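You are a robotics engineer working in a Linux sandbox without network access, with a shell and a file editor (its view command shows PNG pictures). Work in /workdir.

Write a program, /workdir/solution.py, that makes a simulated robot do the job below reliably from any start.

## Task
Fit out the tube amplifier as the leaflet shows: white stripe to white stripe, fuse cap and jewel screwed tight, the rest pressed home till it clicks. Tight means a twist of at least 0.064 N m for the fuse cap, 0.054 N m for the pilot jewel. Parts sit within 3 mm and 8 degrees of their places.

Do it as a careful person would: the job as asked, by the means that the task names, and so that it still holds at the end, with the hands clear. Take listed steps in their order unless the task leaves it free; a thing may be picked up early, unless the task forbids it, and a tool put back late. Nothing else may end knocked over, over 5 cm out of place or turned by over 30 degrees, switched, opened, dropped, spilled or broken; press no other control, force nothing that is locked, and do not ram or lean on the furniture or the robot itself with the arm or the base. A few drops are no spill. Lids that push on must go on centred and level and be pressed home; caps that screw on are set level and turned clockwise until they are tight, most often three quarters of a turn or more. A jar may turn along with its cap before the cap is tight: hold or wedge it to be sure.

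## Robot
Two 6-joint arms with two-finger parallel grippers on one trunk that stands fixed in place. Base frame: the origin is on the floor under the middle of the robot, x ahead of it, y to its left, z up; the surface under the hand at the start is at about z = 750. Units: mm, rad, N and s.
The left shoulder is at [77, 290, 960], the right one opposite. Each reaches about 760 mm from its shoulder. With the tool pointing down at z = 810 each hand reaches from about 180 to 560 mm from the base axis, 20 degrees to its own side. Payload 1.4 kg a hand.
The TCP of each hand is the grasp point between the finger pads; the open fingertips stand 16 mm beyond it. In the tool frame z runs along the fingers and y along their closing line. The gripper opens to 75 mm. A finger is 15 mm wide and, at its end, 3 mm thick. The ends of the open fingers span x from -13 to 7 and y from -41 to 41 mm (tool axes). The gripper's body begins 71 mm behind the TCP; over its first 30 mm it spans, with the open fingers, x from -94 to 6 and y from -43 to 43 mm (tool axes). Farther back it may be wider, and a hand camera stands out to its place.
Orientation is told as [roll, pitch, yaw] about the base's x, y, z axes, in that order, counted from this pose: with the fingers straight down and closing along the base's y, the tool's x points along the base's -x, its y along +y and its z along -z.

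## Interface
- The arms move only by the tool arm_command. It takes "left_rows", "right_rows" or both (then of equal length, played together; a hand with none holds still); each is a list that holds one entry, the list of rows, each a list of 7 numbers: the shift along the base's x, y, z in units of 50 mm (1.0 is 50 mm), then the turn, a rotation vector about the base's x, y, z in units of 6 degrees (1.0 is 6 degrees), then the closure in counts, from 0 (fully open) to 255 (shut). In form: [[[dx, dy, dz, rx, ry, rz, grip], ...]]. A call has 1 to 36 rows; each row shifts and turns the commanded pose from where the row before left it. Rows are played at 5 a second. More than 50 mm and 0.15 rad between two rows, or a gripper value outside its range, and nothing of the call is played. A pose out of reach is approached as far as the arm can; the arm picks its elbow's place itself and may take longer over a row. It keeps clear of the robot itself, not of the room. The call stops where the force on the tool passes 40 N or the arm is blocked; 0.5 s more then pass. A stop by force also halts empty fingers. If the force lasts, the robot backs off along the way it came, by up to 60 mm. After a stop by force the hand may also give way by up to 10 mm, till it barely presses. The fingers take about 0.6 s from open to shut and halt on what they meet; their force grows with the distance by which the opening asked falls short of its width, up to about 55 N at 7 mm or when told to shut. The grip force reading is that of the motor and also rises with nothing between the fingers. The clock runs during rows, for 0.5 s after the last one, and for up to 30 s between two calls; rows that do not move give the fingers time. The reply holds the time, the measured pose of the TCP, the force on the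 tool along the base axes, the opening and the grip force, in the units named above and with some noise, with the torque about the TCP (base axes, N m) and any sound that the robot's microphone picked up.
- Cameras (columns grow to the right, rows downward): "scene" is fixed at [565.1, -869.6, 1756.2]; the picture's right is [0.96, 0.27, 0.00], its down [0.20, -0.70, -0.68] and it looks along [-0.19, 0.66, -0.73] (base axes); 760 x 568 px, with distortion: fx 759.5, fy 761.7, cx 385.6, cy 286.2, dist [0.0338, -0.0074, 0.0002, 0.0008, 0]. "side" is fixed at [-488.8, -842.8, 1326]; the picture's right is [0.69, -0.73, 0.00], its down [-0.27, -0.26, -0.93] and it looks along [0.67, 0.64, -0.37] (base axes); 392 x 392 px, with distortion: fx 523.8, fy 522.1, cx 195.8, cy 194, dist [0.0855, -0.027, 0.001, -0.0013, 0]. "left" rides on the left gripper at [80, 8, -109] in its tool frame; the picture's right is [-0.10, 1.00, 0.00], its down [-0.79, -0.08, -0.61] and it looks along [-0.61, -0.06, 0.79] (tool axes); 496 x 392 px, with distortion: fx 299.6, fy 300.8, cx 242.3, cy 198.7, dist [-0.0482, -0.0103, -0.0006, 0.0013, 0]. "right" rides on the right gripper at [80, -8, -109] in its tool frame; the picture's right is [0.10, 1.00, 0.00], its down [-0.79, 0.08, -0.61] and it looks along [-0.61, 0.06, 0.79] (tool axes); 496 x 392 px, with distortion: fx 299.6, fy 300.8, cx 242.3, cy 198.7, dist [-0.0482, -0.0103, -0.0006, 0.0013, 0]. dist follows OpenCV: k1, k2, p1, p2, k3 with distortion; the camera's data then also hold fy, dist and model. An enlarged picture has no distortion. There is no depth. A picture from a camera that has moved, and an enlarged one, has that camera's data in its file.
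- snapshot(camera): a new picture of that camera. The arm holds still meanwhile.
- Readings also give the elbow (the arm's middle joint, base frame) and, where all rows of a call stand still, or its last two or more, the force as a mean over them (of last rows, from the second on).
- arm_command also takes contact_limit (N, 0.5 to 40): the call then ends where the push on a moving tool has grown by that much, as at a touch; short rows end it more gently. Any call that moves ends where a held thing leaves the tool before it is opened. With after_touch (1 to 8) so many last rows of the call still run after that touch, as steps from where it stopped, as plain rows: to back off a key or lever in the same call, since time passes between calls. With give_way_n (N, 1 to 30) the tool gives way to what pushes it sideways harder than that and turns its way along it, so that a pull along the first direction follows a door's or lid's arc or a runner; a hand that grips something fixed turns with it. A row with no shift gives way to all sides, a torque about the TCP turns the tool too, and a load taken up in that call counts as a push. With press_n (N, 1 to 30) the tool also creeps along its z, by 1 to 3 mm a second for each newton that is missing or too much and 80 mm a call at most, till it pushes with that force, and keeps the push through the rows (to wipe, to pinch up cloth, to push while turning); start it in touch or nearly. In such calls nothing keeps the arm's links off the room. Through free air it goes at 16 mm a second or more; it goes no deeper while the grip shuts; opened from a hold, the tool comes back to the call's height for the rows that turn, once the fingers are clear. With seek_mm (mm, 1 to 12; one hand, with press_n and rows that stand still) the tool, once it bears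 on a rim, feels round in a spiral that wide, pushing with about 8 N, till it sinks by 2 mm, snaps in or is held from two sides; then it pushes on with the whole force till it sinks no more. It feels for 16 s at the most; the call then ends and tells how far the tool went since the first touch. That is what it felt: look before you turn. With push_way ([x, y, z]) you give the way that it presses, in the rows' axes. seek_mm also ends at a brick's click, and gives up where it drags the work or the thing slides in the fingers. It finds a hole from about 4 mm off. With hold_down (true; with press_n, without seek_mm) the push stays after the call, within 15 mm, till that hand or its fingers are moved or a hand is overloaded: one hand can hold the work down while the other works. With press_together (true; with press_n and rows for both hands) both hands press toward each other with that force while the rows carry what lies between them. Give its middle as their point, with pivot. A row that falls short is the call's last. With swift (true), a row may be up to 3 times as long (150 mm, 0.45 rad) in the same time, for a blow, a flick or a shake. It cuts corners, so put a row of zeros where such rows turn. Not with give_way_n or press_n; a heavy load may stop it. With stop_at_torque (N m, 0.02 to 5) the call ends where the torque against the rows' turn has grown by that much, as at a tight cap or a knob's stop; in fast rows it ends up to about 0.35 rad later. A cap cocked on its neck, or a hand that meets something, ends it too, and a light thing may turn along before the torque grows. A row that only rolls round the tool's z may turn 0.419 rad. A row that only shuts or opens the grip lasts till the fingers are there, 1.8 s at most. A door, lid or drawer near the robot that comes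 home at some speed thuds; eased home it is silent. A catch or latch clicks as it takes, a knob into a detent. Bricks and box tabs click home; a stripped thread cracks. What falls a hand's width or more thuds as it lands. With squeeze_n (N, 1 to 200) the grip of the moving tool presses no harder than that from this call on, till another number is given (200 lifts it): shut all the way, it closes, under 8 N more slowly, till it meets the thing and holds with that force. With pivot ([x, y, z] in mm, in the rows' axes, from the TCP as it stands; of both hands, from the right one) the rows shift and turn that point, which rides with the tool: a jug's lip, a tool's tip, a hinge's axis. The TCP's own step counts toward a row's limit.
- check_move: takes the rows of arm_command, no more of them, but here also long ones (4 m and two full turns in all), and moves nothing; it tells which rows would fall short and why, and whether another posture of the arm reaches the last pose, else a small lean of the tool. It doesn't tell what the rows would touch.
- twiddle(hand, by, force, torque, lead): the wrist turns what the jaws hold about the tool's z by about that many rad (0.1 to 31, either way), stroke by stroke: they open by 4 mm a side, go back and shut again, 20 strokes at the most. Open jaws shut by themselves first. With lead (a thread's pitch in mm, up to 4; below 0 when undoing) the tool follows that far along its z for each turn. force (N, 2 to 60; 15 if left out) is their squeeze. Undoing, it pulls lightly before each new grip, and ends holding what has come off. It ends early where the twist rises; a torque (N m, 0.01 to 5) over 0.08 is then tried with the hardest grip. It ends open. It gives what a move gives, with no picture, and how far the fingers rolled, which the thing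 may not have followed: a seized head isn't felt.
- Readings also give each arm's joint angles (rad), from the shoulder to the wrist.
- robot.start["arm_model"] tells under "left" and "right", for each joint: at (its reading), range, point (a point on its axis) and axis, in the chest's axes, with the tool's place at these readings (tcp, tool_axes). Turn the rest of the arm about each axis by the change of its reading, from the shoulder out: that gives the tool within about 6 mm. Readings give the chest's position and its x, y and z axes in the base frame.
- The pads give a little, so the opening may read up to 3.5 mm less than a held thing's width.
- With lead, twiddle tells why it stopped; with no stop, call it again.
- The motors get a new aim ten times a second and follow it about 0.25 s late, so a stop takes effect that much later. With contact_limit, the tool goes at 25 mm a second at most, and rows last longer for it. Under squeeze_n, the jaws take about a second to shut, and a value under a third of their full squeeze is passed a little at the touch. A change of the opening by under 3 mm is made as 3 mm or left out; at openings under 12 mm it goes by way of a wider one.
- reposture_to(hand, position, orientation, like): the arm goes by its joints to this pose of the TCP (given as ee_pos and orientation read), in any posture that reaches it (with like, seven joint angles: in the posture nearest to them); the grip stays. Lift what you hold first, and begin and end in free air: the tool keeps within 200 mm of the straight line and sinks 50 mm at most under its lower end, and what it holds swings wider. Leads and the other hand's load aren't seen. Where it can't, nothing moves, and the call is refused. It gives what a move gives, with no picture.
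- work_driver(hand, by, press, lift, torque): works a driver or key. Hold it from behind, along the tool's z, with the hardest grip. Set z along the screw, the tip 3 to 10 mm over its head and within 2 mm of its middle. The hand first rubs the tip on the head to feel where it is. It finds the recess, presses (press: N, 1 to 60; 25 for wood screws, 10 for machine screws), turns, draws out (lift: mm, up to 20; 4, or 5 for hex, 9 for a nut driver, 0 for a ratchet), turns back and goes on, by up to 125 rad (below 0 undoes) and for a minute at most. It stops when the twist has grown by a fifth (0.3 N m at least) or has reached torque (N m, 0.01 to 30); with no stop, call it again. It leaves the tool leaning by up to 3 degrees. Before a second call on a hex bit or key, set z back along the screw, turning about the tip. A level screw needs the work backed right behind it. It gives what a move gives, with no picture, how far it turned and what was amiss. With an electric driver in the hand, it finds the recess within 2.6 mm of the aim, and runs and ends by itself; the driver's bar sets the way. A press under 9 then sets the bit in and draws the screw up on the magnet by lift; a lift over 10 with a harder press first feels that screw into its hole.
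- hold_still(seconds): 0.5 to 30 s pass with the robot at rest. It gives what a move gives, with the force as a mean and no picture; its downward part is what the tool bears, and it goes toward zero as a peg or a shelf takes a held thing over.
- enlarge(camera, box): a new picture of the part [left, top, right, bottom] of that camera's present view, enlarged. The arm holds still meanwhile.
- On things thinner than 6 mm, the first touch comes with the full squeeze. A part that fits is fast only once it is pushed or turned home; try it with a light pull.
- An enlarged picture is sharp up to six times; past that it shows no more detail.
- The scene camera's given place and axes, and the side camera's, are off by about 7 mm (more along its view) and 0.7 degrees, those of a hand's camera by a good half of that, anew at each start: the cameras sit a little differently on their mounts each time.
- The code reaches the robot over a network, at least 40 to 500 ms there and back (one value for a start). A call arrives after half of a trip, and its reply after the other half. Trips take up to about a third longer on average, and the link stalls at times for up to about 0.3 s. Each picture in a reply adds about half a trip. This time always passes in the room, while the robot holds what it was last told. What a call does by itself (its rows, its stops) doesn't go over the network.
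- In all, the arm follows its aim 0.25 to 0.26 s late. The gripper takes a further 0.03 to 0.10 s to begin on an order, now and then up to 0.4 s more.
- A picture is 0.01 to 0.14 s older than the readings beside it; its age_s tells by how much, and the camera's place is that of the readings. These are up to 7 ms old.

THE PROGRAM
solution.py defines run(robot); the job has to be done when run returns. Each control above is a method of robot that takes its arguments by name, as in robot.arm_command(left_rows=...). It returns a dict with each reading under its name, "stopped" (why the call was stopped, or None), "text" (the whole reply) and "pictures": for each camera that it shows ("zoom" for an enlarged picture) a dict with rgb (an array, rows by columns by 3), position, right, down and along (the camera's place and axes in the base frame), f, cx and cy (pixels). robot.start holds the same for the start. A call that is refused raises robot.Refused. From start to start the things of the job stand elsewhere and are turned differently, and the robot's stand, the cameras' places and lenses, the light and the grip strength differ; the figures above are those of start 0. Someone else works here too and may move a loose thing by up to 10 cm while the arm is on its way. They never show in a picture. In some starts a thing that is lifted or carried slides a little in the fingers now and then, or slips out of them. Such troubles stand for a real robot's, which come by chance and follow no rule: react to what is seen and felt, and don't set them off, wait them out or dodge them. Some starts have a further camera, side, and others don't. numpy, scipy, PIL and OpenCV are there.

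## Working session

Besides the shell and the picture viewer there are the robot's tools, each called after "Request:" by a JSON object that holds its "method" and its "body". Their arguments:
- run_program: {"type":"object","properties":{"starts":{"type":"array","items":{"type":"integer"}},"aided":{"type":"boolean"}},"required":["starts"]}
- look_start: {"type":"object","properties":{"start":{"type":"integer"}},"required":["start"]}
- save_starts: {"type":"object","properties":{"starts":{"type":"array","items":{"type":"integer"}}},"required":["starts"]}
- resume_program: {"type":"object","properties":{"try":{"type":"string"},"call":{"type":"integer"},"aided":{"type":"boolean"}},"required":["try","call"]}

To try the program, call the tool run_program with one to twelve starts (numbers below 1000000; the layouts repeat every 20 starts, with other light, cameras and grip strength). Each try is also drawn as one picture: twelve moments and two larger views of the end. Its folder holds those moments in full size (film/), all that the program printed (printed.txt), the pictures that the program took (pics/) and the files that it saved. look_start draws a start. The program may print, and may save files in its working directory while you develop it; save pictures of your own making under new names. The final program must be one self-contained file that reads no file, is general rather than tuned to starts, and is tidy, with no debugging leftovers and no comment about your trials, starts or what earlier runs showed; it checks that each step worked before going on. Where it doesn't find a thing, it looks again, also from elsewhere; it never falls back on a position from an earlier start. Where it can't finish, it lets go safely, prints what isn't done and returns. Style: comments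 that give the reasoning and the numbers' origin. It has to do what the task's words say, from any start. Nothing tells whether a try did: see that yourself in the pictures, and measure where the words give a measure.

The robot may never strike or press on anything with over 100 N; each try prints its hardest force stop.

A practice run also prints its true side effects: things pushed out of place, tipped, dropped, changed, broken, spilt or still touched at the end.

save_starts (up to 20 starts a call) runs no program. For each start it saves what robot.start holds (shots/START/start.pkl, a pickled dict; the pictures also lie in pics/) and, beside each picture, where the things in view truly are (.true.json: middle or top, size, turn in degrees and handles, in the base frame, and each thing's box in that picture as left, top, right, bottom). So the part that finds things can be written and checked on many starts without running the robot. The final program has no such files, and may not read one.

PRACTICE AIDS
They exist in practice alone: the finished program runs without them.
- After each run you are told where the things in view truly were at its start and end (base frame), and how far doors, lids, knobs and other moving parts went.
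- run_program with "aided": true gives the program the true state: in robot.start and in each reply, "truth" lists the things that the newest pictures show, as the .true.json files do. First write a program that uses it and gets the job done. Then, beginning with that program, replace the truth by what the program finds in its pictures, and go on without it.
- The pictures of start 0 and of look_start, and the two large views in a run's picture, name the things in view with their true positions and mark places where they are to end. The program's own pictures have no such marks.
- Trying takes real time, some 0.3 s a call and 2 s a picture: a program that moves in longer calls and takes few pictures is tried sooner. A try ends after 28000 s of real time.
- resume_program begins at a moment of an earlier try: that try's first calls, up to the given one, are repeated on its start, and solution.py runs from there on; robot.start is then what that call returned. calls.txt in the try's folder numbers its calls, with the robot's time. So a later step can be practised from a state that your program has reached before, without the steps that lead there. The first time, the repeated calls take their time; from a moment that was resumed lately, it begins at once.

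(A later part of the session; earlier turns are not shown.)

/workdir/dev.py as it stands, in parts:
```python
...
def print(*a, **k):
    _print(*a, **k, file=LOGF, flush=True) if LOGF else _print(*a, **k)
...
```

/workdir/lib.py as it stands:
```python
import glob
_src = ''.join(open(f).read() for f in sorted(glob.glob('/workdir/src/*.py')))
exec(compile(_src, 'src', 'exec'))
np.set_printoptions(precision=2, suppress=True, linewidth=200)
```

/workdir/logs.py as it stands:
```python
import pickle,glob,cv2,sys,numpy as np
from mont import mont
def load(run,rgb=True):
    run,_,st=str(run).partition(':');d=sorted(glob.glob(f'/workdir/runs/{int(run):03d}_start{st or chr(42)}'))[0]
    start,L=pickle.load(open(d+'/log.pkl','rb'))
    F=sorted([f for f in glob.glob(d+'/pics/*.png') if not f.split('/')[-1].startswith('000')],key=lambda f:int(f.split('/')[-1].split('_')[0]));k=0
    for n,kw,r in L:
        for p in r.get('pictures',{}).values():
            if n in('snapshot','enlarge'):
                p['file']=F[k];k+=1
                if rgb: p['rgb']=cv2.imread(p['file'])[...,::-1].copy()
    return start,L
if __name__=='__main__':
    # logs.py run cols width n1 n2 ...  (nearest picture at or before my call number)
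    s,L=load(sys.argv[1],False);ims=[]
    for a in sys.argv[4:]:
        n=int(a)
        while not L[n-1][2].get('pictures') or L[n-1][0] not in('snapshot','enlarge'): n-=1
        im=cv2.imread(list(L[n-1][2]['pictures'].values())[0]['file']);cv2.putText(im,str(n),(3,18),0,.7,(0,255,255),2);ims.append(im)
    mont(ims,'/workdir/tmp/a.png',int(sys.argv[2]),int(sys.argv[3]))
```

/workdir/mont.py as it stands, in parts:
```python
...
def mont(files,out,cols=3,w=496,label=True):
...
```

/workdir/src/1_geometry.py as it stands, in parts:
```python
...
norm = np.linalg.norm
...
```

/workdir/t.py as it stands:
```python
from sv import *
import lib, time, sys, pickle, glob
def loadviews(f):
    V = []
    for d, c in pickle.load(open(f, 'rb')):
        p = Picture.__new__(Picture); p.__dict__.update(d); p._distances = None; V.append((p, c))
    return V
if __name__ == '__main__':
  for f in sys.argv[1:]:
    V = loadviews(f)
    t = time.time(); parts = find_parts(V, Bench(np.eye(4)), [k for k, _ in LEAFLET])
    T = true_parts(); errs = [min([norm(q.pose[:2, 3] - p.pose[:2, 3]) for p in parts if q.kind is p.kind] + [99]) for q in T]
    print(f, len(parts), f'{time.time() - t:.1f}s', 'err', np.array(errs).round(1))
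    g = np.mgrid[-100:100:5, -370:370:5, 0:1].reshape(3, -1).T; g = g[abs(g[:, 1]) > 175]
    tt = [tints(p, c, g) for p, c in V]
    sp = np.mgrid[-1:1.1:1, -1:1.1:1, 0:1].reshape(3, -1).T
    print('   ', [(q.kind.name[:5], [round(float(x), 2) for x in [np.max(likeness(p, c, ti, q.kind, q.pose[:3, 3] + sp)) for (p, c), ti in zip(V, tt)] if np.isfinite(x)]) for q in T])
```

```bash
cd /workdir && head -50 runs/015_start46/dev.txt | cut -c1-220; python3 - <<'E'
import pickle,glob
for d in sorted(glob.glob('runs/01[345]_start*'))+[f'shots/{i}' for i in range(20)]:
    try:
        s=pickle.load(open(d+'/log.pkl','rb'))[0] if d.startswith('runs') else pickle.load(open(d+'/start.pkl','rb'))
    except Exception as e: print(d,e); continue
    print(d, s['left_ee_pos'], s['left_orientation'], s['right_ee_pos'], s['right_orientation'], s['chest position'], list(s['pictures']))
E
```

```text
   fit ov001 #0 find_chassis/locate_chassis step [  1.76  -9.29 -14.9    1.95   1.41  -1.4 ] sd [0.89 0.2  1.04 0.13 0.22 0.12] share 0.33 n 1211 0.4s
   fit ov002 #0 find_chassis/locate_chassis step [ 0.81  0.63 -3.74  0.08  0.7  -0.  ] sd [0.9  0.49 1.25 0.18 0.27 0.12] share 0.32 n 1204 0.3s
   fit ov003 #0 find_chassis/locate_chassis step [11.    3.72 -7.55  1.82 -4.97 -0.15] sd [0.45 1.11 1.39 0.17 0.23 0.08] share 0.32 n 1269 0.4s
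   fit ov004 #0 find_chassis/locate_chassis step [-1.81  2.07 11.85 -0.37  0.17 -1.09] sd [0.82 0.16 0.93 0.12 0.21 0.11] share 0.35 n 1207 0.4s
   fit ov005 #0 find_chassis/locate_chassis step [-3.76 -6.52 10.84  0.57 -3.01 -0.  ] sd [0.17 0.08 0.19 0.05 0.13 0.04] share 0.70 n 1113 0.4s
   fit ov006 #0 find_chassis/locate_chassis step [-4.95 -9.74 14.2  -1.84 -1.55 -1.3 ] sd [0.3  0.13 0.35 0.11 0.18 0.07] share 0.47 n 1095 0.4s
   fit ov007 #0 find_chassis/locate_chassis step [-4.4  -6.12 10.85  0.42 -3.03 -5.73] sd [0.17 0.08 0.19 0.05 0.13 0.04] share 0.70 n 1113 0.4s
   fit ov008 #0 find_chassis/locate_chassis step [-3.62 -5.54 -3.97 -4.59 -6.41  0.85] sd [0.51 0.35 0.44 0.13 0.25 0.11] share 0.30 n 1183 0.4s
   fit ov009 #0 find_chassis/locate_chassis step [ -3.25  -7.66 -41.65   3.65   2.58  -0.67] sd [0.27 0.98 0.9  0.17 0.26 0.12] share 0.26 n 953 0.4s
   fit ov010 #0 find_chassis/locate_chassis step [  4.76 -11.68  -1.51   0.48  -3.84   2.87] sd [0.69 0.32 0.6  0.17 0.23 0.16] share 0.24 n 957 0.4s
   fit ov011 #0 find_chassis/locate_chassis step [-1.02  0.48  5.09  4.4   5.79 -2.86] sd [0.58 0.17 0.53 0.14 0.21 0.13] share 0.23 n 1049 0.4s
   fit ov012 #0 find_chassis/locate_chassis step [ 7.49 -0.6  -5.07  1.78 -2.93 -1.52] sd [0.63 0.35 0.57 0.16 0.24 0.13] share 0.25 n 980 0.4s
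   fit ov013 #0 find_chassis/locate_chassis step [-5.03 -0.48  1.97 -0.6   0.09  0.27] sd [0.25 0.32 0.9  0.12 0.19 0.05] share 0.84 n 1287 0.4s
   fit ov014 #0 find_chassis/locate_chassis step [-5.04  0.01  1.99 -0.61  0.11 -5.45] sd [0.27 0.3  0.9  0.12 0.19 0.05] share 0.84 n 1287 0.5s
   fit ov015 #0 find_chassis/locate_chassis step [-4.95 -0.98  1.99 -0.6   0.06  6.  ] sd [0.22 0.34 0.9  0.13 0.19 0.05] share 0.84 n 1287 0.5s
   fit ov016 #0 find_chassis/locate_chassis step [ 2.85  5.06  3.29  0.53 -4.93 -0.11] sd [0.38 0.72 1.31 0.16 0.23 0.07] share 0.47 n 1236 0.4s
CHASSIS [-6.57  1.71 -1.15  0.    0.    1.57]
#1 set_opening<calibrate<run t9 tool [-110.9 481.7 242.2] [0.9 0.1 -1.4] lag [-0 0 0] F [-1 0 1] Tz 0.01 op 18.3  
#4 set_opening<calibrate<run t12 tool [-110.9 481.7 242.2] [0.9 0.1 -1.4] lag [-0 0 0] F [-1 1 -1] Tz 0.01 op 45.4  
#7 set_opening<calibrate<run t15 tool [-110.9 481.7 242.2] [0.9 0.1 -1.4] lag [-0 0 0] F [1 0 0] Tz -0.03 op 75.0  
   fit ov017 #9 calibrate/run step [ 0.82 -2.35  3.27 -0.05 -0.07 -0.1 ] sd [0.18 0.17 0.16 0.05 0.1  0.06] share 0.87 n 694 1.9s
   fit ov018 #11 place_camera/look step [ 38.01 -12.06 -74.02  -1.23   1.77   0.54] sd [2.22 2.51 4.25 0.7  0.42 0.23] share 0.57 n 191 0.4s
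#12 set_opening<calibrate<run t20 tool [-127.3 -62.0 243.7] [0.0 -0.2 -1.3] lag [0 0 0] F [0 0 -1] Tz 0.00 op 17.9  
#15 set_opening<calibrate<run t23 tool [-127.3 -62.0 243.7] [0.0 -0.2 -1.3] lag [0 0 0] F [-0 0 -0] Tz 0.00 op 44.9  
#18 set_opening<calibrate<run t26 tool [-127.3 -62.0 243.7] [0.0 -0.2 -1.3] lag [0 0 0] F [1 0 -0] Tz 0.00 op 74.9  
   fit ov019 #20 calibrate/run step [-0.02 -3.83 -4.97  0.15 -0.01  0.36] sd [0.18 0.16 0.16 0.05 0.1  0.06] share 0.90 n 665 2.4s
   fit ov020 #22 place_camera/look step [ 4.19 10.25 -0.53  0.8  -3.03  1.65] sd [0.46 0.3  0.36 0.05 0.13 0.04] share 0.87 n 863 0.8s
#23 set_opening<survey<run t30 tool [-151.0 492.6 315.3] [2.1 -1.6 -2.0] lag [-0 0 -0] F [-0 -0 1] Tz -0.01 op 75.0  
#24 travel<send<survey t33 tool [-68.2 275.6 196.4] [-0.4 -2.7 -0.2] lag [2 -0 0] F [-2 0 -1] Tz -0.04 op 75.0  
   fit ov021 #26 place_camera/look step [ 16.35 -17.41   8.91   0.36  -5.03   0.54] sd [0.94 0.82 0.91 0.18 0.23 0.18] share 0.33 n 475 0.8s
#27 travel<send<survey t37 tool [8.2 277.9 183.1] [-0.2 -9.9 0.2] lag [2 2 -0] F [-2 0 0] Tz 0.02 op 75.0  
   fit ov022 #29 place_camera/look step [ 2.51 -0.28 28.74 -0.22 -2.2   1.49] sd [1.43 1.5  0.52 0.4  0.38 0.3 ] share 0.44 n 162 0.7s
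#30 travel<send<use t40 tool [-64.1 276.9 197.6] [-0.1 -3.2 -0.1] lag [-1 -2 0] F [2 0 1] Tz -0.01 op 75.0  
#31 set_opening<survey<run t42 tool [-131.7 -72.2 244.6] [-0.9 2.8 -3.0] lag [0 0 0] F [0 -0 -0] Tz 0.00 op 74.9  
#32 travel<send<survey t44 tool [-65.2 -276.2 199.8] [-0.4 -3.5 -0.3] lag [0 1 -2] F [-0 0 0] Tz -0.01 op 74.9  
   fit ov023 #34 place_camera/look step [-9.63 -7.1  -0.98 -0.88  0.1  -0.01] sd [0.5  0.36 0.29 0.08 0.13 0.07] share 0.84 n 556 1.1s
#35 travel<send<survey t47 tool [7.0 -278.6 184.5] [0.3 -9.9 0.0] lag [3 -1 -2] F [-2 1 0] Tz -0.05 op 74.9  
   fit ov024 #37 place_camera/look step [ 0.75 -0.72  0.04 -0.09 -0.04 -0.03] sd [0.69 0.46 0.28 0.11 0.18 0.12] share 0.86 n 228 0.5s
SURVEY 11 of 16 [0.4, 0.1, 0.4, 0.3, 0.5, 0.2, 28.5, 0.4, 0.4, 0.1, 28.3]
#38 travel<send<use t59 tool [-63.7 -273.7 198.1] [0.3 -3.2 -0.1] lag [-1 -1 -0] F [2 -1 -2] Tz 0.07 op 74.9  
#39 set_opening<survey<run t60 tool [-64.6 276.8 197.6] [0.0 -3.2 -0.1] lag [-1 -2 0] F [1 0 -0] Tz -0.01 op 75.0  
#40 travel<send<survey t63 tool [-69.5 235.3 191.5] [0.0 -9.8 29.6] lag [-1 -0 1] F [0 0 -1] Tz -0.03 op 75.0  
   fit ov025 #42 place_camera/look step [4.12 9.1  2.98 0.57 0.29 0.32] sd [0.73 0.67 0.71 0.17 0.25 0.16] share 0.24 n 497 0.9s
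#43 travel<send<survey t67 tool [-40.6 319.6 194.1] [0.3 -5.1 -19.8] lag [0 0 -1] F [-2 0 0] Tz 0.04 op 75.0  
   fit ov026 #45 place_camera/look step [-5.69 -0.51  2.8  -2.52 -0.93 -0.14] sd [0.84 0.47 0.65 0.12 0.25 0.09] share 0.31 n 670 1.2s
#46 travel<send<use t71 tool [-63.0 275.4 197.2] [-0.2 -3.3 0.1] lag [-2 -0 1] F [2 -0 -0] Tz -0.01 op 75.0  
#47 set_opening<survey<run t72 tool [-64.0 -273.7 198.0] [0.2 -3.2 -0.1] lag [-1 -1 0] F [1 0 1] Tz 0.01 op 74.9  
#48 travel<send<survey t74 tool [-70.5 -235.2 193.6] [0.1 -9.7 -29.9] lag [1 0 -1] F [2 0 0] Tz 0.03 op 74.9  
   fit ov027 #50 place_camera/look step [-0.68  0.25 -0.3  -0.33 -0.26  0.01] sd [0.3  0.27 0.2  0.07 0.1  0.04] share 0.88 n 1211 1.1s
#51 travel<send<survey t79 tool [-39.4 -319.8 191.8] [-0.1 -5.1 19.9] lag [-0 -0 1] F [-6 2 -3] Tz -0.06 op 74.9  
runs/013_start24 [309.6, 123.1, 1002.9] [-0.007, 0.0, -0.005] [302.9, -138.7, 1002.4] [0.005, 0.0, 0.003] [0.3, -0.3, 960.0] ['scene', 'right', 'left', 'side']
runs/013_start25 [256.7, 91.6, 1003.2] [-0.007, 0.0, -0.003] [298.8, -146.8, 1002.5] [0.005, 0.002, 0.002] [-0.3, 0.1, 960.0] ['scene', 'right', 'left', 'side']
runs/013_start26 [258.9, 84.0, 1002.8] [-0.005, 0.002, -0.006] [260.2, -84.6, 1002.6] [0.0, -0.003, 0.003] [0.0, 0.1, 960.0] ['scene', 'right', 'left', 'side']
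runs/013_start27 [294.7, 158.1, 1002.3] [0.005, -0.004, -0.003] [257.1, -91.4, 1002.9] [0.009, -0.002, 0.002] [-0.0, 0.0, 959.9] ['scene', 'right', 'left', 'side']
runs/013_start28 [310.9, 123.1, 1002.8] [-0.009, -0.003, -0.002] [257.3, -94.5, 1002.3] [-0.002, -0.006, 0.001] [-0.0, -0.1, 960.0] ['scene', 'right', 'left', 'side']
runs/013_start29 [310.1, 123.5, 1002.6] [-0.007, -0.002, -0.003] [305.0, -133.4, 1002.1] [0.002, 0.002, 0.003] [-0.0, 0.0, 960.2] ['scene', 'right', 'left', 'side']
runs/014_start34 [296.2, 151.7, 1002.7] [-0.007, 0.002, -0.004] [258.5, -89.9, 1002.3] [-0.003, -0.003, 0.002] [-0.0, 0.1, 960.1] ['scene', 'right', 'left', 'side']
runs/014_start35 [300.1, 146.2, 1002.6] [-0.005, 0.0, -0.001] [257.8, -92.5, 1002.4] [0.004, -0.007, 0.0] [0.0, -0.0, 960.0] ['scene', 'right', 'left', 'side']
runs/014_start36 [299.6, 148.6, 1002.5] [0.003, -0.005, -0.002] [255.9, -94.3, 1002.1] [-0.009, 0.003, 0.003] [0.1, 0.1, 960.0] ['scene', 'right', 'left', 'side']
runs/014_start37 [310.0, 125.8, 1002.4] [0.003, -0.002, -0.002] [257.2, -90.2, 1002.9] [0.007, 0.002, 0.005] [-0.0, -0.1, 959.8] ['scene', 'right', 'left', 'side']
runs/014_start38 [253.0, 104.5, 1030.8] [-0.002, -0.005, -0.002] [294.0, -157.2, 1002.4] [0.005, 0.002, 0.0] [0.1, -0.0, 960.0] ['scene', 'right', 'left', 'side']
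runs/014_start39 [294.7, 154.2, 1002.7] [-0.005, 0.002, -0.004] [260.4, -83.7, 1002.4] [0.0, -0.003, 0.003] [0.0, 0.1, 960.1] ['scene', 'right', 'left', 'side']
runs/015_start40 [302.7, 139.5, 1002.5] [-0.007, 0.0, -0.004] [305.2, -132.9, 1002.2] [0.002, 0.003, 0.003] [0.1, -0.1, 960.0] ['scene', 'right', 'left', 'side']
runs/015_start41 [304.3, 136.5, 1002.8] [-0.005, -0.002, -0.003] [301.6, -141.6, 1002.2] [0.003, 0.001, 0.004] [0.1, 0.1, 960.0] ['scene', 'right', 'left', 'side']
runs/015_start42 [260.6, 80.6, 1003.0] [-0.008, 0.0, -0.002] [294.7, -158.1, 1002.5] [-0.005, -0.003, 0.003] [0.2, 0.1, 960.1] ['scene', 'right', 'left', 'side']
runs/015_start43 [304.1, 136.0, 1002.6] [-0.007, 0.0, -0.003] [303.3, -145.3, 1004.3] [0.003, -0.011, -0.002] [-0.2, 0.0, 960.1] ['scene', 'right', 'left', 'side']
runs/015_start44 [259.3, 86.5, 1002.8] [0.0, -0.005, -0.005] [258.7, -89.7, 1002.3] [0.0, -0.004, 0.001] [0.0, 0.1, 960.0] ['scene', 'right', 'left', 'side']
runs/015_start45 [259.9, 86.9, 1002.7] [0.0, -0.005, -0.002] [247.1, -117.1, 1024.3] [0.0, -0.002, 0.003] [0.2, 0.0, 960.0] ['scene', 'right', 'left', 'side']
runs/015_start46 [261.2, 460.3, 1000.8] [0.015, 0.002, 0.003] [259.9, -83.8, 1002.4] [0.0, -0.003, 0.005] [0.0, 0.0, 960.0] ['scene', 'right', 'left', 'side']
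runs/015_start47 [247.1, 114.8, 1023.4] [-0.005, 0.002, -0.006] [296.3, -153.4, 1002.5] [0.005, -0.002, 0.002] [0.1, 0.0, 960.1] ['scene', 'right', 'left', 'side']
runs/015_start48 [261.0, 81.3, 1003.0] [-0.012, -0.007, -0.004] [294.4, -155.8, 1002.5] [0.005, 0.0, 0.001] [0.1, 0.1, 959.9] ['scene', 'right', 'left', 'side']
runs/015_start49 [296.2, 152.9, 1002.8] [-0.009, -0.002, -0.002] [301.8, -140.7, 1001.8] [0.002, 0.003, 0.002] [-0.0, 0.2, 960.0] ['scene', 'right', 'left', 'side']
runs/015_start50 [264.6, 77.4, 1025.2] [-0.022, -0.017, -0.004] [298.4, -149.9, 1002.5] [0.007, -0.002, 0.0] [-0.0, -0.2, 960.0] ['scene', 'right', 'left', 'side']
runs/015_start51 [295.1, 154.0, 1002.5] [-0.003, 0.002, -0.005] [291.2, -160.5, 1001.7] [-0.002, 0.009, 0.0] [0.1, -0.0, 960.0] ['scene', 'right', 'left', 'side']
shots/0 [308.8, 126.6, 1002.8] [-0.007, 0.0, -0.002] [255.4, -97.7, 1002.2] [-0.002, -0.002, 0.004] [0.1, 0.1, 960.0] ['scene', 'right', 'left', 'side']
shots/1 [256.8, 91.8, 1002.6] [-0.007, 0.002, -0.003] [257.0, -94.3, 1002.1] [-0.002, -0.004, 0.003] [-0.1, 0.1, 960.0] ['scene', 'right', 'left', 'side']
shots/2 [307.6, 134.3, 1002.4] [-0.002, -0.009, -0.002] [308.2, -126.0, 1002.3] [0.003, 0.004, 0.003] [-0.0, -0.1, 960.1] ['scene', 'right', 'left', 'side']
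shots/3 [302.9, 140.5, 1002.4] [-0.005, -0.002, -0.002] [304.8, -141.4, 1004.1] [0.004, -0.011, -0.002] [-0.2, -0.0, 959.9] ['scene', 'right', 'left', 'side']
shots/4 [300.1, 145.9, 1002.8] [-0.007, 0.0, -0.002] [259.4, -89.6, 1024.3] [0.0, -0.002, 0.0] [0.1, 0.0, 960.0] ['scene', 'right', 'left', 'side']
shots/5 [308.5, 130.4, 1002.6] [0.002, -0.005, -0.002] [298.4, -148.0, 1002.3] [0.005, 0.002, 0.002] [0.1, -0.1, 960.1] ['scene', 'right', 'left', 'side']
shots/6 [293.5, 160.0, 1002.4] [0.003, -0.002, -0.004] [256.7, -92.9, 1002.5] [0.002, -0.002, 0.004] [0.1, 0.1, 960.0] ['scene', 'right', 'left', 'side']
shots/7 [299.1, 149.3, 1002.4] [0.004, -0.004, -0.005] [308.1, -130.3, 1002.6] [0.0, -0.005, 0.002] [0.0, -0.1, 959.8] ['scene', 'right', 'left', 'side']
shots/8 [312.2, 123.2, 1002.7] [-0.004, -0.011, -0.002] [260.4, -85.4, 1002.4] [-0.002, -0.005, 0.003] [0.1, 0.2, 960.1] ['scene', 'right', 'left', 'side']
shots/9 [310.9, 119.2, 1002.9] [-0.007, 0.0, -0.003] [304.5, -137.1, 1002.2] [-0.002, -0.002, 0.003] [-0.2, 0.1, 959.8] ['scene', 'right', 'left', 'side']
shots/10 [306.8, 142.9, 1028.2] [-0.016, -0.036, -0.004] [294.5, -156.5, 1002.5] [0.005, -0.002, 0.0] [-0.1, 0.0, 960.1] ['scene', 'right', 'left', 'side']
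shots/11 [256.8, 92.0, 1002.7] [-0.005, 0.002, -0.005] [292.3, -158.6, 1002.0] [-0.002, 0.008, 0.0] [0.0, 0.2, 960.2] ['scene', 'right', 'left', 'side']
shots/12 [293.2, 159.0, 1002.5] [-0.004, 0.0, -0.005] [306.2, -133.5, 1002.8] [-0.002, -0.004, 0.003] [-0.0, 0.1, 959.9] ['scene', 'right', 'left', 'side']
shots/13 [256.8, 95.1, 1002.2] [-0.002, -0.005, -0.003] [259.5, -87.8, 1002.6] [0.0, -0.004, 0.002] [-0.1, 0.1, 960.0] ['scene', 'right', 'left', 'side']
shots/14 [304.7, 137.2, 1002.6] [0.0, -0.003, -0.003] [295.7, -153.1, 1002.1] [0.003, 0.002, 0.0] [-0.0, -0.0, 959.9] ['scene', 'right', 'left', 'side']
shots/15 [294.6, 158.4, 1002.2] [0.002, -0.004, -0.003] [297.3, -151.9, 1002.8] [0.009, -0.005, -0.002] [0.1, -0.1, 960.0] ['scene', 'right', 'left', 'side']
shots/16 [296.2, 153.1, 1002.8] [-0.005, 0.0, -0.002] [291.8, -156.3, 1002.2] [-0.005, 0.018, 0.001] [-0.0, -0.1, 959.9] ['scene', 'right', 'left', 'side']
shots/17 [303.9, 139.8, 1002.3] [0.003, -0.002, -0.002] [305.1, -132.9, 1002.8] [0.005, 0.002, 0.004] [-0.1, -0.1, 960.0] ['scene', 'right', 'left', 'side']
shots/18 [302.1, 141.6, 1002.7] [-0.005, -0.002, -0.002] [299.0, -147.8, 1002.5] [0.005, 0.002, 0.0] [-0.1, 0.0, 960.0] ['scene', 'right', 'left', 'side']
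shots/19 [249.0, 110.2, 1026.5] [-0.005, 0.004, -0.003] [300.4, -143.3, 1002.5] [0.005, 0.002, 0.003] [-0.1, -0.1, 959.9] ['scene', 'right', 'left', 'side']
```

```bash
cd /workdir && ls runs/015_start50/*.pkl runs/015_start49/*.pkl runs/015_start47/*.pkl; grep -nE "=====|TROUBLE|SURVEY|DONE" runs/015_start50/dev.txt; echo; grep -nE "TROUBLE|SURVEY" runs/015_start49/dev.txt;  grep -nE "TROUBLE|SURVEY" runs/015_start47/dev.txt; ls runs/015_start50 | grep -v '^ov' ; cat sv.py
```

```text
runs/015_start47/log.pkl
runs/015_start47/views301.pkl
runs/015_start47/views37.pkl
runs/015_start47/views53.pkl
runs/015_start49/log.pkl
runs/015_start49/views37.pkl
runs/015_start49/views53.pkl
runs/015_start49/views844.pkl
runs/015_start49/views860.pkl
runs/015_start50/log.pkl
runs/015_start50/views227.pkl
runs/015_start50/views243.pkl
runs/015_start50/views37.pkl
39:SURVEY 16 of 16 [0.3, 0.1, 0.3, 0.6, 0.2, 0.4, 0.4, 0.3, 0.3, 0.2, 0.3, 0.4, 0.2, 0.4, 0.4, 0.2]
41:===== fuse left [ -3.84 214.86] 30 0 t 33.1
78:DONE fuse
79:===== fuse cap left [-63.75 215.21] 0 60 t 100.9
195:DONE fuse cap
196:===== jewel left [-63.73 277.52] 0 -45 t 327.1
203:TROUBLE the jewel is no longer where it stood
218:SURVEY 14 of 14 [0.3, 0.1, 0.3, 0.3, 0.2, 0.3, 0.4, 0.4, 0.5, 96.2, 0.1, 0.3, 0.2, 0.5]
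219:TROUBLE no jewel is in sight and within reach
233:SURVEY 14 of 14 [0.3, 0.2, 0.3, 0.2, 0.2, 0.3, 0.5, 0.5, 96.1, 0.4, 0.1, 0.2, 0.4, 0.6]
234:TROUBLE no jewel is in sight and within reach

39:SURVEY 15 of 16 [0.4, 0.3, 0.1, 0.2, 1.4, 0.4, 0.3, 0.4, 0.3, 1.0, 0.8, 1.0, 0.2, 1.0, 0.6]
52:SURVEY 16 of 16 [0.4, 0.1, 0.3, 0.2, 0.4, 0.3, 1.0, 0.3, 0.3, 0.8, 0.2, 0.8, 1.0, 0.9, 376.4, 0.8]
788:TROUBLE the power tube is no longer where it stood
804:SURVEY 3 of 3 [0.8, 359.3, 1.0]
805:TROUBLE no power tube is in sight and within reach
819:SURVEY 3 of 3 [0.8, 1.0, 362.5]
820:TROUBLE no power tube is in sight and within reach
39:SURVEY 14 of 16 [0.2, 0.4, 0.4, 0.2, 0.6, 0.3, 0.4, 0.3, 0.2, 0.6, 0.4, 0.2, 0.3, 0.5]
52:SURVEY 16 of 16 [0.3, 0.4, 0.3, 0.4, 0.4, 0.2, 0.2, 0.3, 0.2, 0.5, 0.3, 0.4, 0.1, 0.3, 0.5, 0.6]
268:TROUBLE the knob is no longer where it stood
284:SURVEY 13 of 13 [0.3, 33.1, 0.3, 0.3, 0.2, 0.2, 0.9, 0.5, 0.3, 0.2, 0.6, 0.3, 0.5]
calls.txt
dev.txt
film
film.png
log.pkl
pics
printed.txt
solution.py
views227.pkl
views243.pkl
views37.pkl
from lib import *
import logs, re
TRUE_PARTS = [('fuse', 388, 195), ('fuse cap', 328, 195), ('jewel', 328, 257)] + [('knob', 328, y) for y in (-235, -297, -359)] + \
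    [('preamp tube', 392, y) for y in (-235, -297, -359)] + [('shield', 456, y) for y in (-235, -297, -359)] + \
    [('power tube', 454, 257), ('power tube', 454, 319), ('filter can', 388, 319), ('rectifier', 454, 195)]
KINDS = {k.name: k for k, _ in LEAFLET}
def true_parts(): return [Thing(KINDS[k].standing, pose((x - 392, y + 20, 0)), KINDS[k]) for k, x, y in TRUE_PARTS]
def surveys(run):
    start, L = logs.load(run); out = []
    r, s = run.split(':')
    for l in open(f'/workdir/runs/{int(r):03d}_start{s}/dev.txt'):
        if l.startswith('SURVEY'):
            n = int(l.split()[1]); cam = np.array(eval(l[l.index('['):])).reshape(4, 4)
            side, shot = list(L[n - 1][2]['pictures'].items())[0]
            pic = Picture(shot)
            R = Rotation.from_euler('xyz', start[f'{side}_orientation']).as_matrix() @ FINGERS_DOWN
            mount = inv(pose(start[f'{side}_ee_pos'], R)) @ Picture(start['pictures'][side]).told
            body = [(x, y, -58) for x in (6, -94) for y in (-70, 70)]
            for corners in fingers(np.vstack([FINGER_FAR, FINGER_NEAR, FINGER_ROOT]), 75) + [body]:
                pic.cover(carry(inv(mount), corners))
            out.append((pic, cam, side))
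    return out
```

```bash
cd /workdir && cat mont.py; cat > vw.py <<'E'
from t import *
from mont import mont
# vw.py viewsfile cols width [idx...]
V = loadviews(sys.argv[1]); idx = [int(a) for a in sys.argv[4:]] or range(len(V))
mont([np.clip(V[i][0].rgb[..., ::-1], 0, 255).astype(np.uint8) for i in idx], '/workdir/tmp/a.png', int(sys.argv[2]), int(sys.argv[3]))
E
python3 vw.py runs/015_start50/views227.pkl 2 620 0 1; cp tmp/a.png tmp/b.png; python3 vw.py runs/015_start49/views53.pkl 4 480; sed -n 196,204p runs/015_start50/dev.txt | cut -c1-200
```

```text
import sys,cv2,numpy as np
def mont(files,out,cols=3,w=496,label=True):
    ims=[]
    for f in files:
        im=cv2.imread(f) if isinstance(f,str) else f
        h=int(round(im.shape[0]*w/im.shape[1]))
        im=cv2.resize(im,(w,h),interpolation=cv2.INTER_CUBIC if w>im.shape[1] else cv2.INTER_AREA)
        if label and isinstance(f,str): cv2.putText(im,f.split('/')[-1][:-4],(3,14),0,0.5,(0,255,255),1)
        ims.append(im)
    H=max(i.shape[0] for i in ims)
    ims=[np.pad(i,((0,H-i.shape[0]),(0,0),(0,0))) for i in ims]
    while len(ims)%cols: ims.append(np.zeros_like(ims[0]))
    cv2.imwrite(out,np.vstack([np.hstack(ims[i:i+cols]) for i in range(0,len(ims),cols)]))
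if __name__=='__main__':
    mont(sys.argv[4:],sys.argv[1],int(sys.argv[2]),int(sys.argv[3]))
===== jewel left [-63.73 277.52] 0 -45 t 327.1
#203 set_opening<take<bring t330 grip [15.2 -196.6 90.7] [0.2 -0.2 100.5] lag [1 -1 3] F [-0 0 -2] Tz 0.05 op 34.1  
#204 travel<take<bring t334 grip [-0.3 -0.7 31.8] [-0.0 -0.0 0.8] lag [0 1 1] F [2 -0 -1] Tz 0.02 op 34.1  
   fit ov073 #206 place_camera/look step [-1.01  0.29  1.05  0.41 -0.13 -0.02] sd [0.11 0.06 0.11 0.05 0.08 0.03] share 0.79 n 489 0.2s
#207 go<take<bring t337 grip [0.4 -0.4 28.3] [-0.4 -0.2 0.1] lag [-0 1 -0] F [0 0 -0] Tz 0.01 op 34.1  
   fit ov074 #210 place_camera/look step [-0.09 -0.08  0.28  0.02  0.01 -0.03] sd [0.1  0.06 0.11 0.05 0.08 0.03] share 0.69 n 550 0.3s
   fit ov075 #210 place_thing/see_standing step [ 7.47 -1.89  0.01  0.    0.    0.  ] sd [1.27 0.52 0.15 0.1  0.1  0.1 ] share 0.02 n 102 0.1s
TROUBLE the jewel is no longer where it stood
#211 set_opening<let_go<bring t340 grip [0.4 0.3 27.6] [-0.4 -0.1 0.1] lag [-0 0 0] F [0 0 0] Tz 0.02 op 29.1  
```

View /workdir/tmp/b.png

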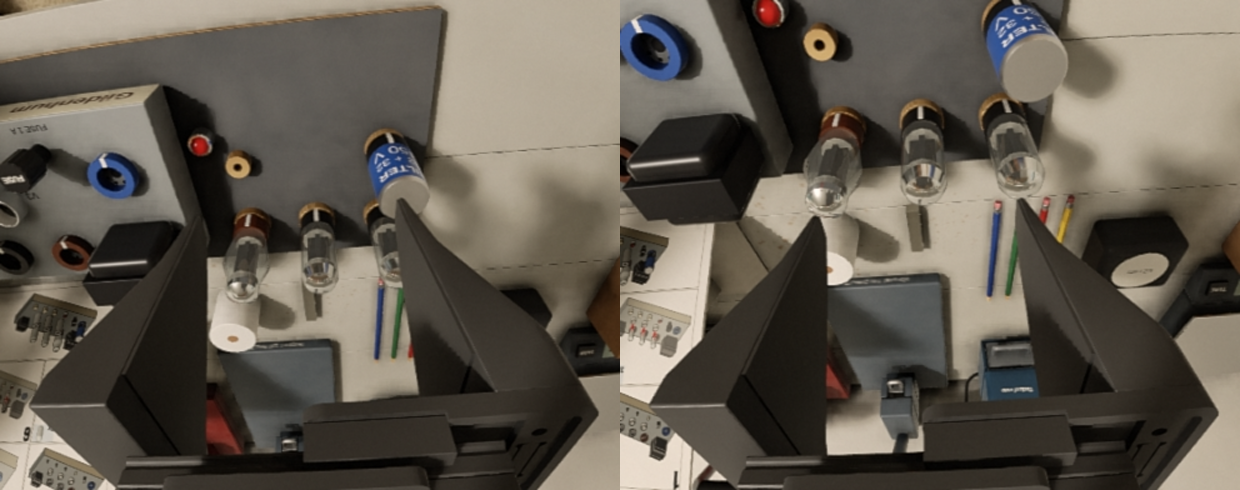

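View /workdir/tmp/a.png

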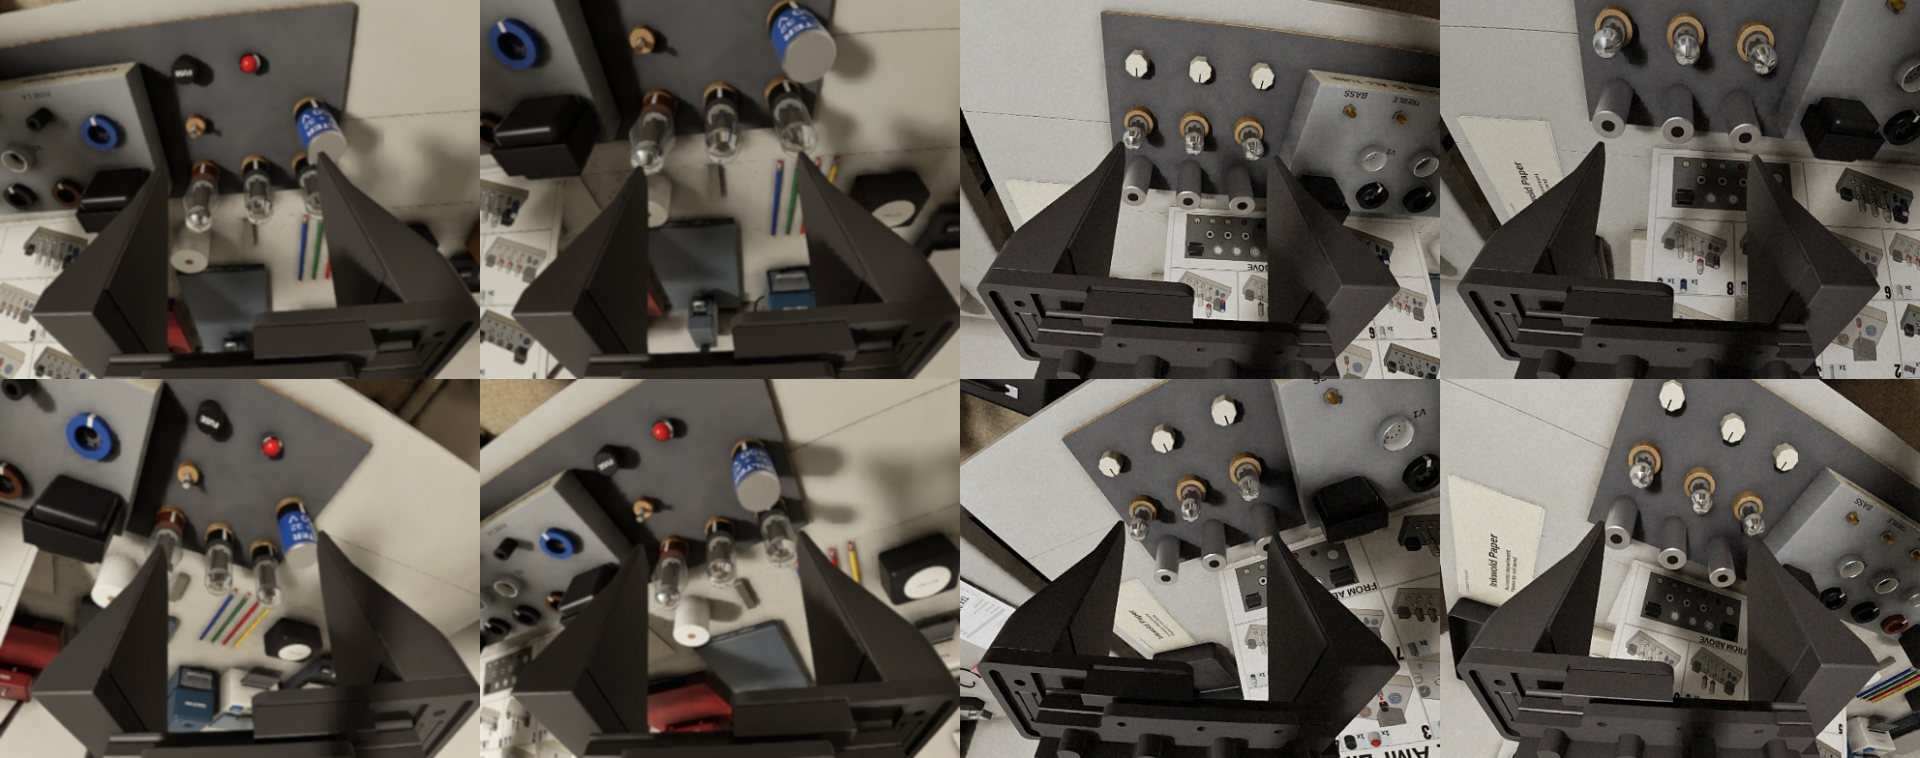

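```bash
cd /workdir && cat > st1.py <<'E'
import re,glob,sys,numpy as np,collections
D=collections.defaultdict(list)
for d in sorted(sum([glob.glob(f'runs/{int(a):03d}_start*') for a in sys.argv[1:]],[])):
    if d.endswith('015_start46'): continue
    for l in open(d+'/dev.txt'):
        m=re.match(r'\s+fit (\S+) #(\d+) (\S+) step \[(.*?)\] sd \[(.*?)\] share (\S+) n (\d+)',l)
        if m: D[m[3]].append((float(m[6]),int(m[7]),np.linalg.norm([float(x) for x in m[4].split()][:3]),d[-11:],m[1]))
for k,v in D.items():
    a=np.array([x[:3] for x in v]); print(k,len(v),'share',np.percentile(a[:,0],[0,.2,1,5,50]).round(2),'n',np.percentile(a[:,1],[0,1,5,50]),'step',np.percentile(a[:,2],[50,95,99,100]).round(1))
    if 'look' in k or 'standing' in k: print('   ',sorted(v)[:8])
E
python3 st1.py 15; python3 t.py runs/015_start49/views37.pkl runs/015_start49/views53.pkl runs/015_start49/views844.pkl runs/015_start47/views37.pkl
```

```text
find_chassis/locate_chassis 176 share [0.23 0.24 0.25 0.28 0.7 ] n [ 814.    979.25 1037.75 1132.5 ] step [ 9.2 36.6 48.4 54.8]
calibrate/run 22 share [0.77 0.77 0.78 0.82 0.88] n [640.   643.78 658.1  669.  ] step [ 6.1 10.4 11.8 12.2]
place_camera/look 1603 share [0.58 0.63 0.65 0.69 0.81] n [157.   203.04 350.1  824.  ] step [ 0.7  2.4  7.2 16.2]
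    [(0.58, 689, np.float64(0.5725382083319855), '015_start49', 'ov270'), (0.62, 494, np.float64(0.08944271909999159), '015_start43', 'ov217'), (0.63, 472, np.float64(1.1286717857729942), '015_start42', 'ov042'), (0.63, 507, np.float64(0.42813549257215294), '015_start47', 'ov224'), (0.63, 967, np.float64(0.7805767098754612), '015_start41', 'ov292'), (0.63, 1319, np.float64(0.28089143810376277), '015_start49', 'ov043'), (0.64, 620, np.float64(1.034117981663601), '015_start47', 'ov086'), (0.64, 825, np.float64(1.2137133104650373), '015_start47', 'ov125')]
place_thing/see_standing 480 share [0.02 0.17 0.53 0.59 0.79] n [ 40.  46.  49. 184.] step [ 0.1  0.5  1.2 10.5]
    [(0.02, 102, np.float64(7.705394214444839), '015_start50', 'ov075'), (0.18, 104, np.float64(10.460984657287286), '015_start47', 'ov087'), (0.33, 46, np.float64(3.877486299137626), '015_start49', 'ov274'), (0.5, 104, np.float64(0.1841195263952197), '015_start47', 'ov126'), (0.51, 59, np.float64(0.194164878389476), '015_start47', 'ov130'), (0.53, 49, np.float64(0.21563858652847825), '015_start41', 'ov145'), (0.54, 48, np.float64(0.1216552506059644), '015_start47', 'ov098'), (0.54, 48, np.float64(0.459347363114234), '015_start47', 'ov114')]
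place_thing/see_held 1052 share [0.33 0.39 0.55 0.62 0.79] n [ 40.  43.  48. 167.] step [0.2 1.4 3.7 5.7]
place_thing/check 159 share [0.55 0.55 0.56 0.63 0.77] n [ 64.  64.  64. 132.] step [0.4 0.9 0.9 1.2]
runs/015_start49/views37.pkl 15 9.8s err [ 0.8  1.   1.4  0.1  0.4  0.3  0.4  0.3  0.2  0.3  0.4  0.2  1.  62.3  0.6  1. ]
    [('fuse', [0.72, 0.55]), ('fuse ', [0.68]), ('jewel', [0.73]), ('knob', [0.9]), ('knob', [0.87]), ('knob', [0.83]), ('pream', [0.84, 0.74]), ('pream', [0.87, 0.77]), ('pream', [0.81, 0.77]), ('shiel', [0.53, 0.76]), ('shiel', [0.81, 0.71]), ('shiel', [0.75]), ('power', [0.62, 0.55]), ('power', [0.51]), ('filte', [0.46, 0.47]), ('recti', [0.6, 0.46])]
runs/015_start49/views53.pkl 16 18.4s err [ 0.8  0.8  1.   0.1  0.4  0.3  0.4  0.3  0.2  0.3  0.3  0.2  1.  62.3  0.8  0.9]
    [('fuse', [0.72, 0.55, 0.78, 0.71]), ('fuse ', [0.68, 0.69, 0.41]), ('jewel', [0.73, 0.68, 0.65]), ('knob', [0.9, 0.85, 0.83]), ('knob', [0.87, 0.8, 0.86]), ('knob', [0.83, 0.86, 0.71]), ('pream', [0.84, 0.74, 0.79, 0.79]), ('pream', [0.87, 0.77, 0.78, 0.83]), ('pream', [0.81, 0.77, 0.8, 0.85]), ('shiel', [0.53, 0.76, 0.63]), ('shiel', [0.81, 0.71, 0.76, 0.76]), ('shiel', [0.75, 0.65]), ('power', [0.62, 0.55, 0.59, 0.42]), ('power', [0.51, 0.44, 0.25]), ('filte', [0.46, 0.47, 0.48, 0.16]), ('recti', [0.6, 0.46, 0.45, 0.35])]
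runs/015_start49/views844.pkl 7 7.7s err [ 0.4 99.  99.  99.  99.  99.   0.4  0.4  0.3 99.  99.  99.  99.  99.   0.8  1. ]
    [('fuse', [0.47, 0.45]), ('fuse ', [0.0]), ('jewel', [0.0]), ('knob', [0.0]), ('knob', [0.0]), ('knob', [0.0]), ('pream', [0.64, 0.66]), ('pream', [0.64, 0.66]), ('pream', [0.62, 0.52]), ('shiel', [0.11, 0.0]), ('shiel', [0.0, 0.0]), ('shiel', [0.0]), ('power', [0.0, 0.0]), ('power', [0.16, 0.57]), ('filte', [0.45, 0.46]), ('recti', [0.56, 0.58])]
runs/015_start47/views37.pkl 14 8.9s err [ 0.3  0.2  0.6  0.2  0.3  0.4  0.4  0.4  0.2 61.6  0.4  0.2  0.6 61.8  0.3  0.5]
    [('fuse', [0.77, 0.62]), ('fuse ', [0.67]), ('jewel', [0.78]), ('knob', [0.9]), ('knob', [0.87]), ('knob', [0.84]), ('pream', [0.82, 0.78]), ('pream', [0.8, 0.75]), ('pream', [0.78, 0.77]), ('shiel', [0.62, 0.6]), ('shiel', [0.56, 0.71]), ('shiel', [0.64]), ('power', [0.67, 0.62]), ('power', [0.17, 0.55]), ('filte', [0.53, 0.56]), ('recti', [0.55, 0.48])]
```

```bash
cd /workdir && for s in 40 41 42 43 44 45 47 48 49 51; do echo -n "$s: "; awk '/^=====/{printf "| %s ", substr($2,1,4)} /^   mark/{printf "%s ", $2} END{print ""}' runs/015_start$s/dev.txt | sed -E 's/\| (fuse|jewe|prea|shie) //g'; done; cat runs/015_start47/printed.txt | head -60
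```

```text
40: | knob -0.5 -0.5 0.0 None | knob -0.5 0.0 None 0.0 | knob -1.0 0.5 None 1.5 | powe 1.0 0.0 0.5 0.5 3.0 | powe 0.0 0.5 0.0 0.0 1.0 | filt 0.5 -0.5 0.5 -0.5 0.0 | rect 0.5 -0.5 0.5 -0.5 0.5 
41: | knob -1.0 0.5 -1.0 None | knob -0.5 0.0 -0.5 None None 1.0 1.0 | knob -1.0 1.0 None None | powe 1.5 0.0 1.0 -1.0 3.0 | powe -0.5 1.0 0.0 -1.0 0.5 | filt 0.5 0.0 0.0 0.0 0.5 | rect 1.0 0.0 -1.0 1.0 2.0 
42: | knob -1.0 0.5 None None | knob -1.5 1.0 None None | knob -1.0 0.5 None None | powe 1.0 -0.5 0.5 None 3.0 | powe 0.0 0.0 1.0 -1.5 0.5 | filt 0.5 0.0 -0.5 0.5 0.0 | rect 1.0 0.0 -0.5 0.5 2.0 
43: | knob -1.0 0.5 -1.0 1.0 | knob -0.5 0.0 4.5 None None | knob -0.5 0.0 None None | powe 2.5 -2.0 1.0 1.5 6.5 | powe 0.0 0.5 -1.0 0.0 None | filt 0.0 0.0 0.5 -0.5 0.0 | rect 0.0 0.0 -0.5 1.0 1.0 
44: | knob -1.0 0.5 4.0 -1.5 None None None -5.0 | knob -1.0 0.0 None None 1.5 | knob -1.0 0.5 None None | powe 1.0 0.5 -1.0 0.5 None | powe 0.5 0.0 0.0 -0.5 0.5 | filt 0.0 0.5 0.0 -0.5 0.0 | rect 1.0 -1.0 0.5 0.0 1.5 
45: | knob -0.5 0.5 None None | knob -0.5 0.0 None None | knob -1.0 1.0 None None | powe 0.0 0.0 0.0 0.5 None | powe 1.0 None None -0.5 0.5 | filt 0.5 -0.5 0.5 0.0 0.0 | rect 0.0 0.0 0.0 -1.0 0.5 
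47: | knob | knob -1.5 1.0 None 0.0 | knob 0.5 0.0 None None | knob 4.0 1.5 None None None | powe 0.0 0.0 0.0 0.0 None | powe 2.0 -1.0 0.5 -1.0 2.0 | filt 0.0 0.5 0.0 -0.5 0.5 | rect -0.5 0.0 0.5 0.0 1.0 
48: | knob -1.0 0.5 0.0 0.5 | knob -1.0 0.0 None None | knob -1.5 1.5 None None | powe 1.0 0.5 -0.5 0.5 5.5 | powe 0.0 0.0 1.0 -1.0 3.0 | filt 0.5 0.0 -0.5 0.0 0.5 | rect 0.0 -0.5 1.0 0.0 1.0 
49: | knob -0.5 0.0 -1.0 None | knob -0.5 0.0 0.5 None | knob 0.0 -0.5 3.0 None | powe 0.0 0.0 0.0 -0.5 1.5 | powe 
51: | knob -0.5 0.5 -1.0 -0.5 | knob -0.5 0.0 None None | knob -0.5 1.0 -1.0 None | powe 0.0 0.0 1.0 None 2.5 | powe 0.0 0.0 1.0 -1.0 0.5 | filt 0.5 -0.5 0.0 0.5 0.0 | rect 0.5 0.0 0.0 1.0 1.0 
TROUBLE the knob is no longer where it stood 283
```

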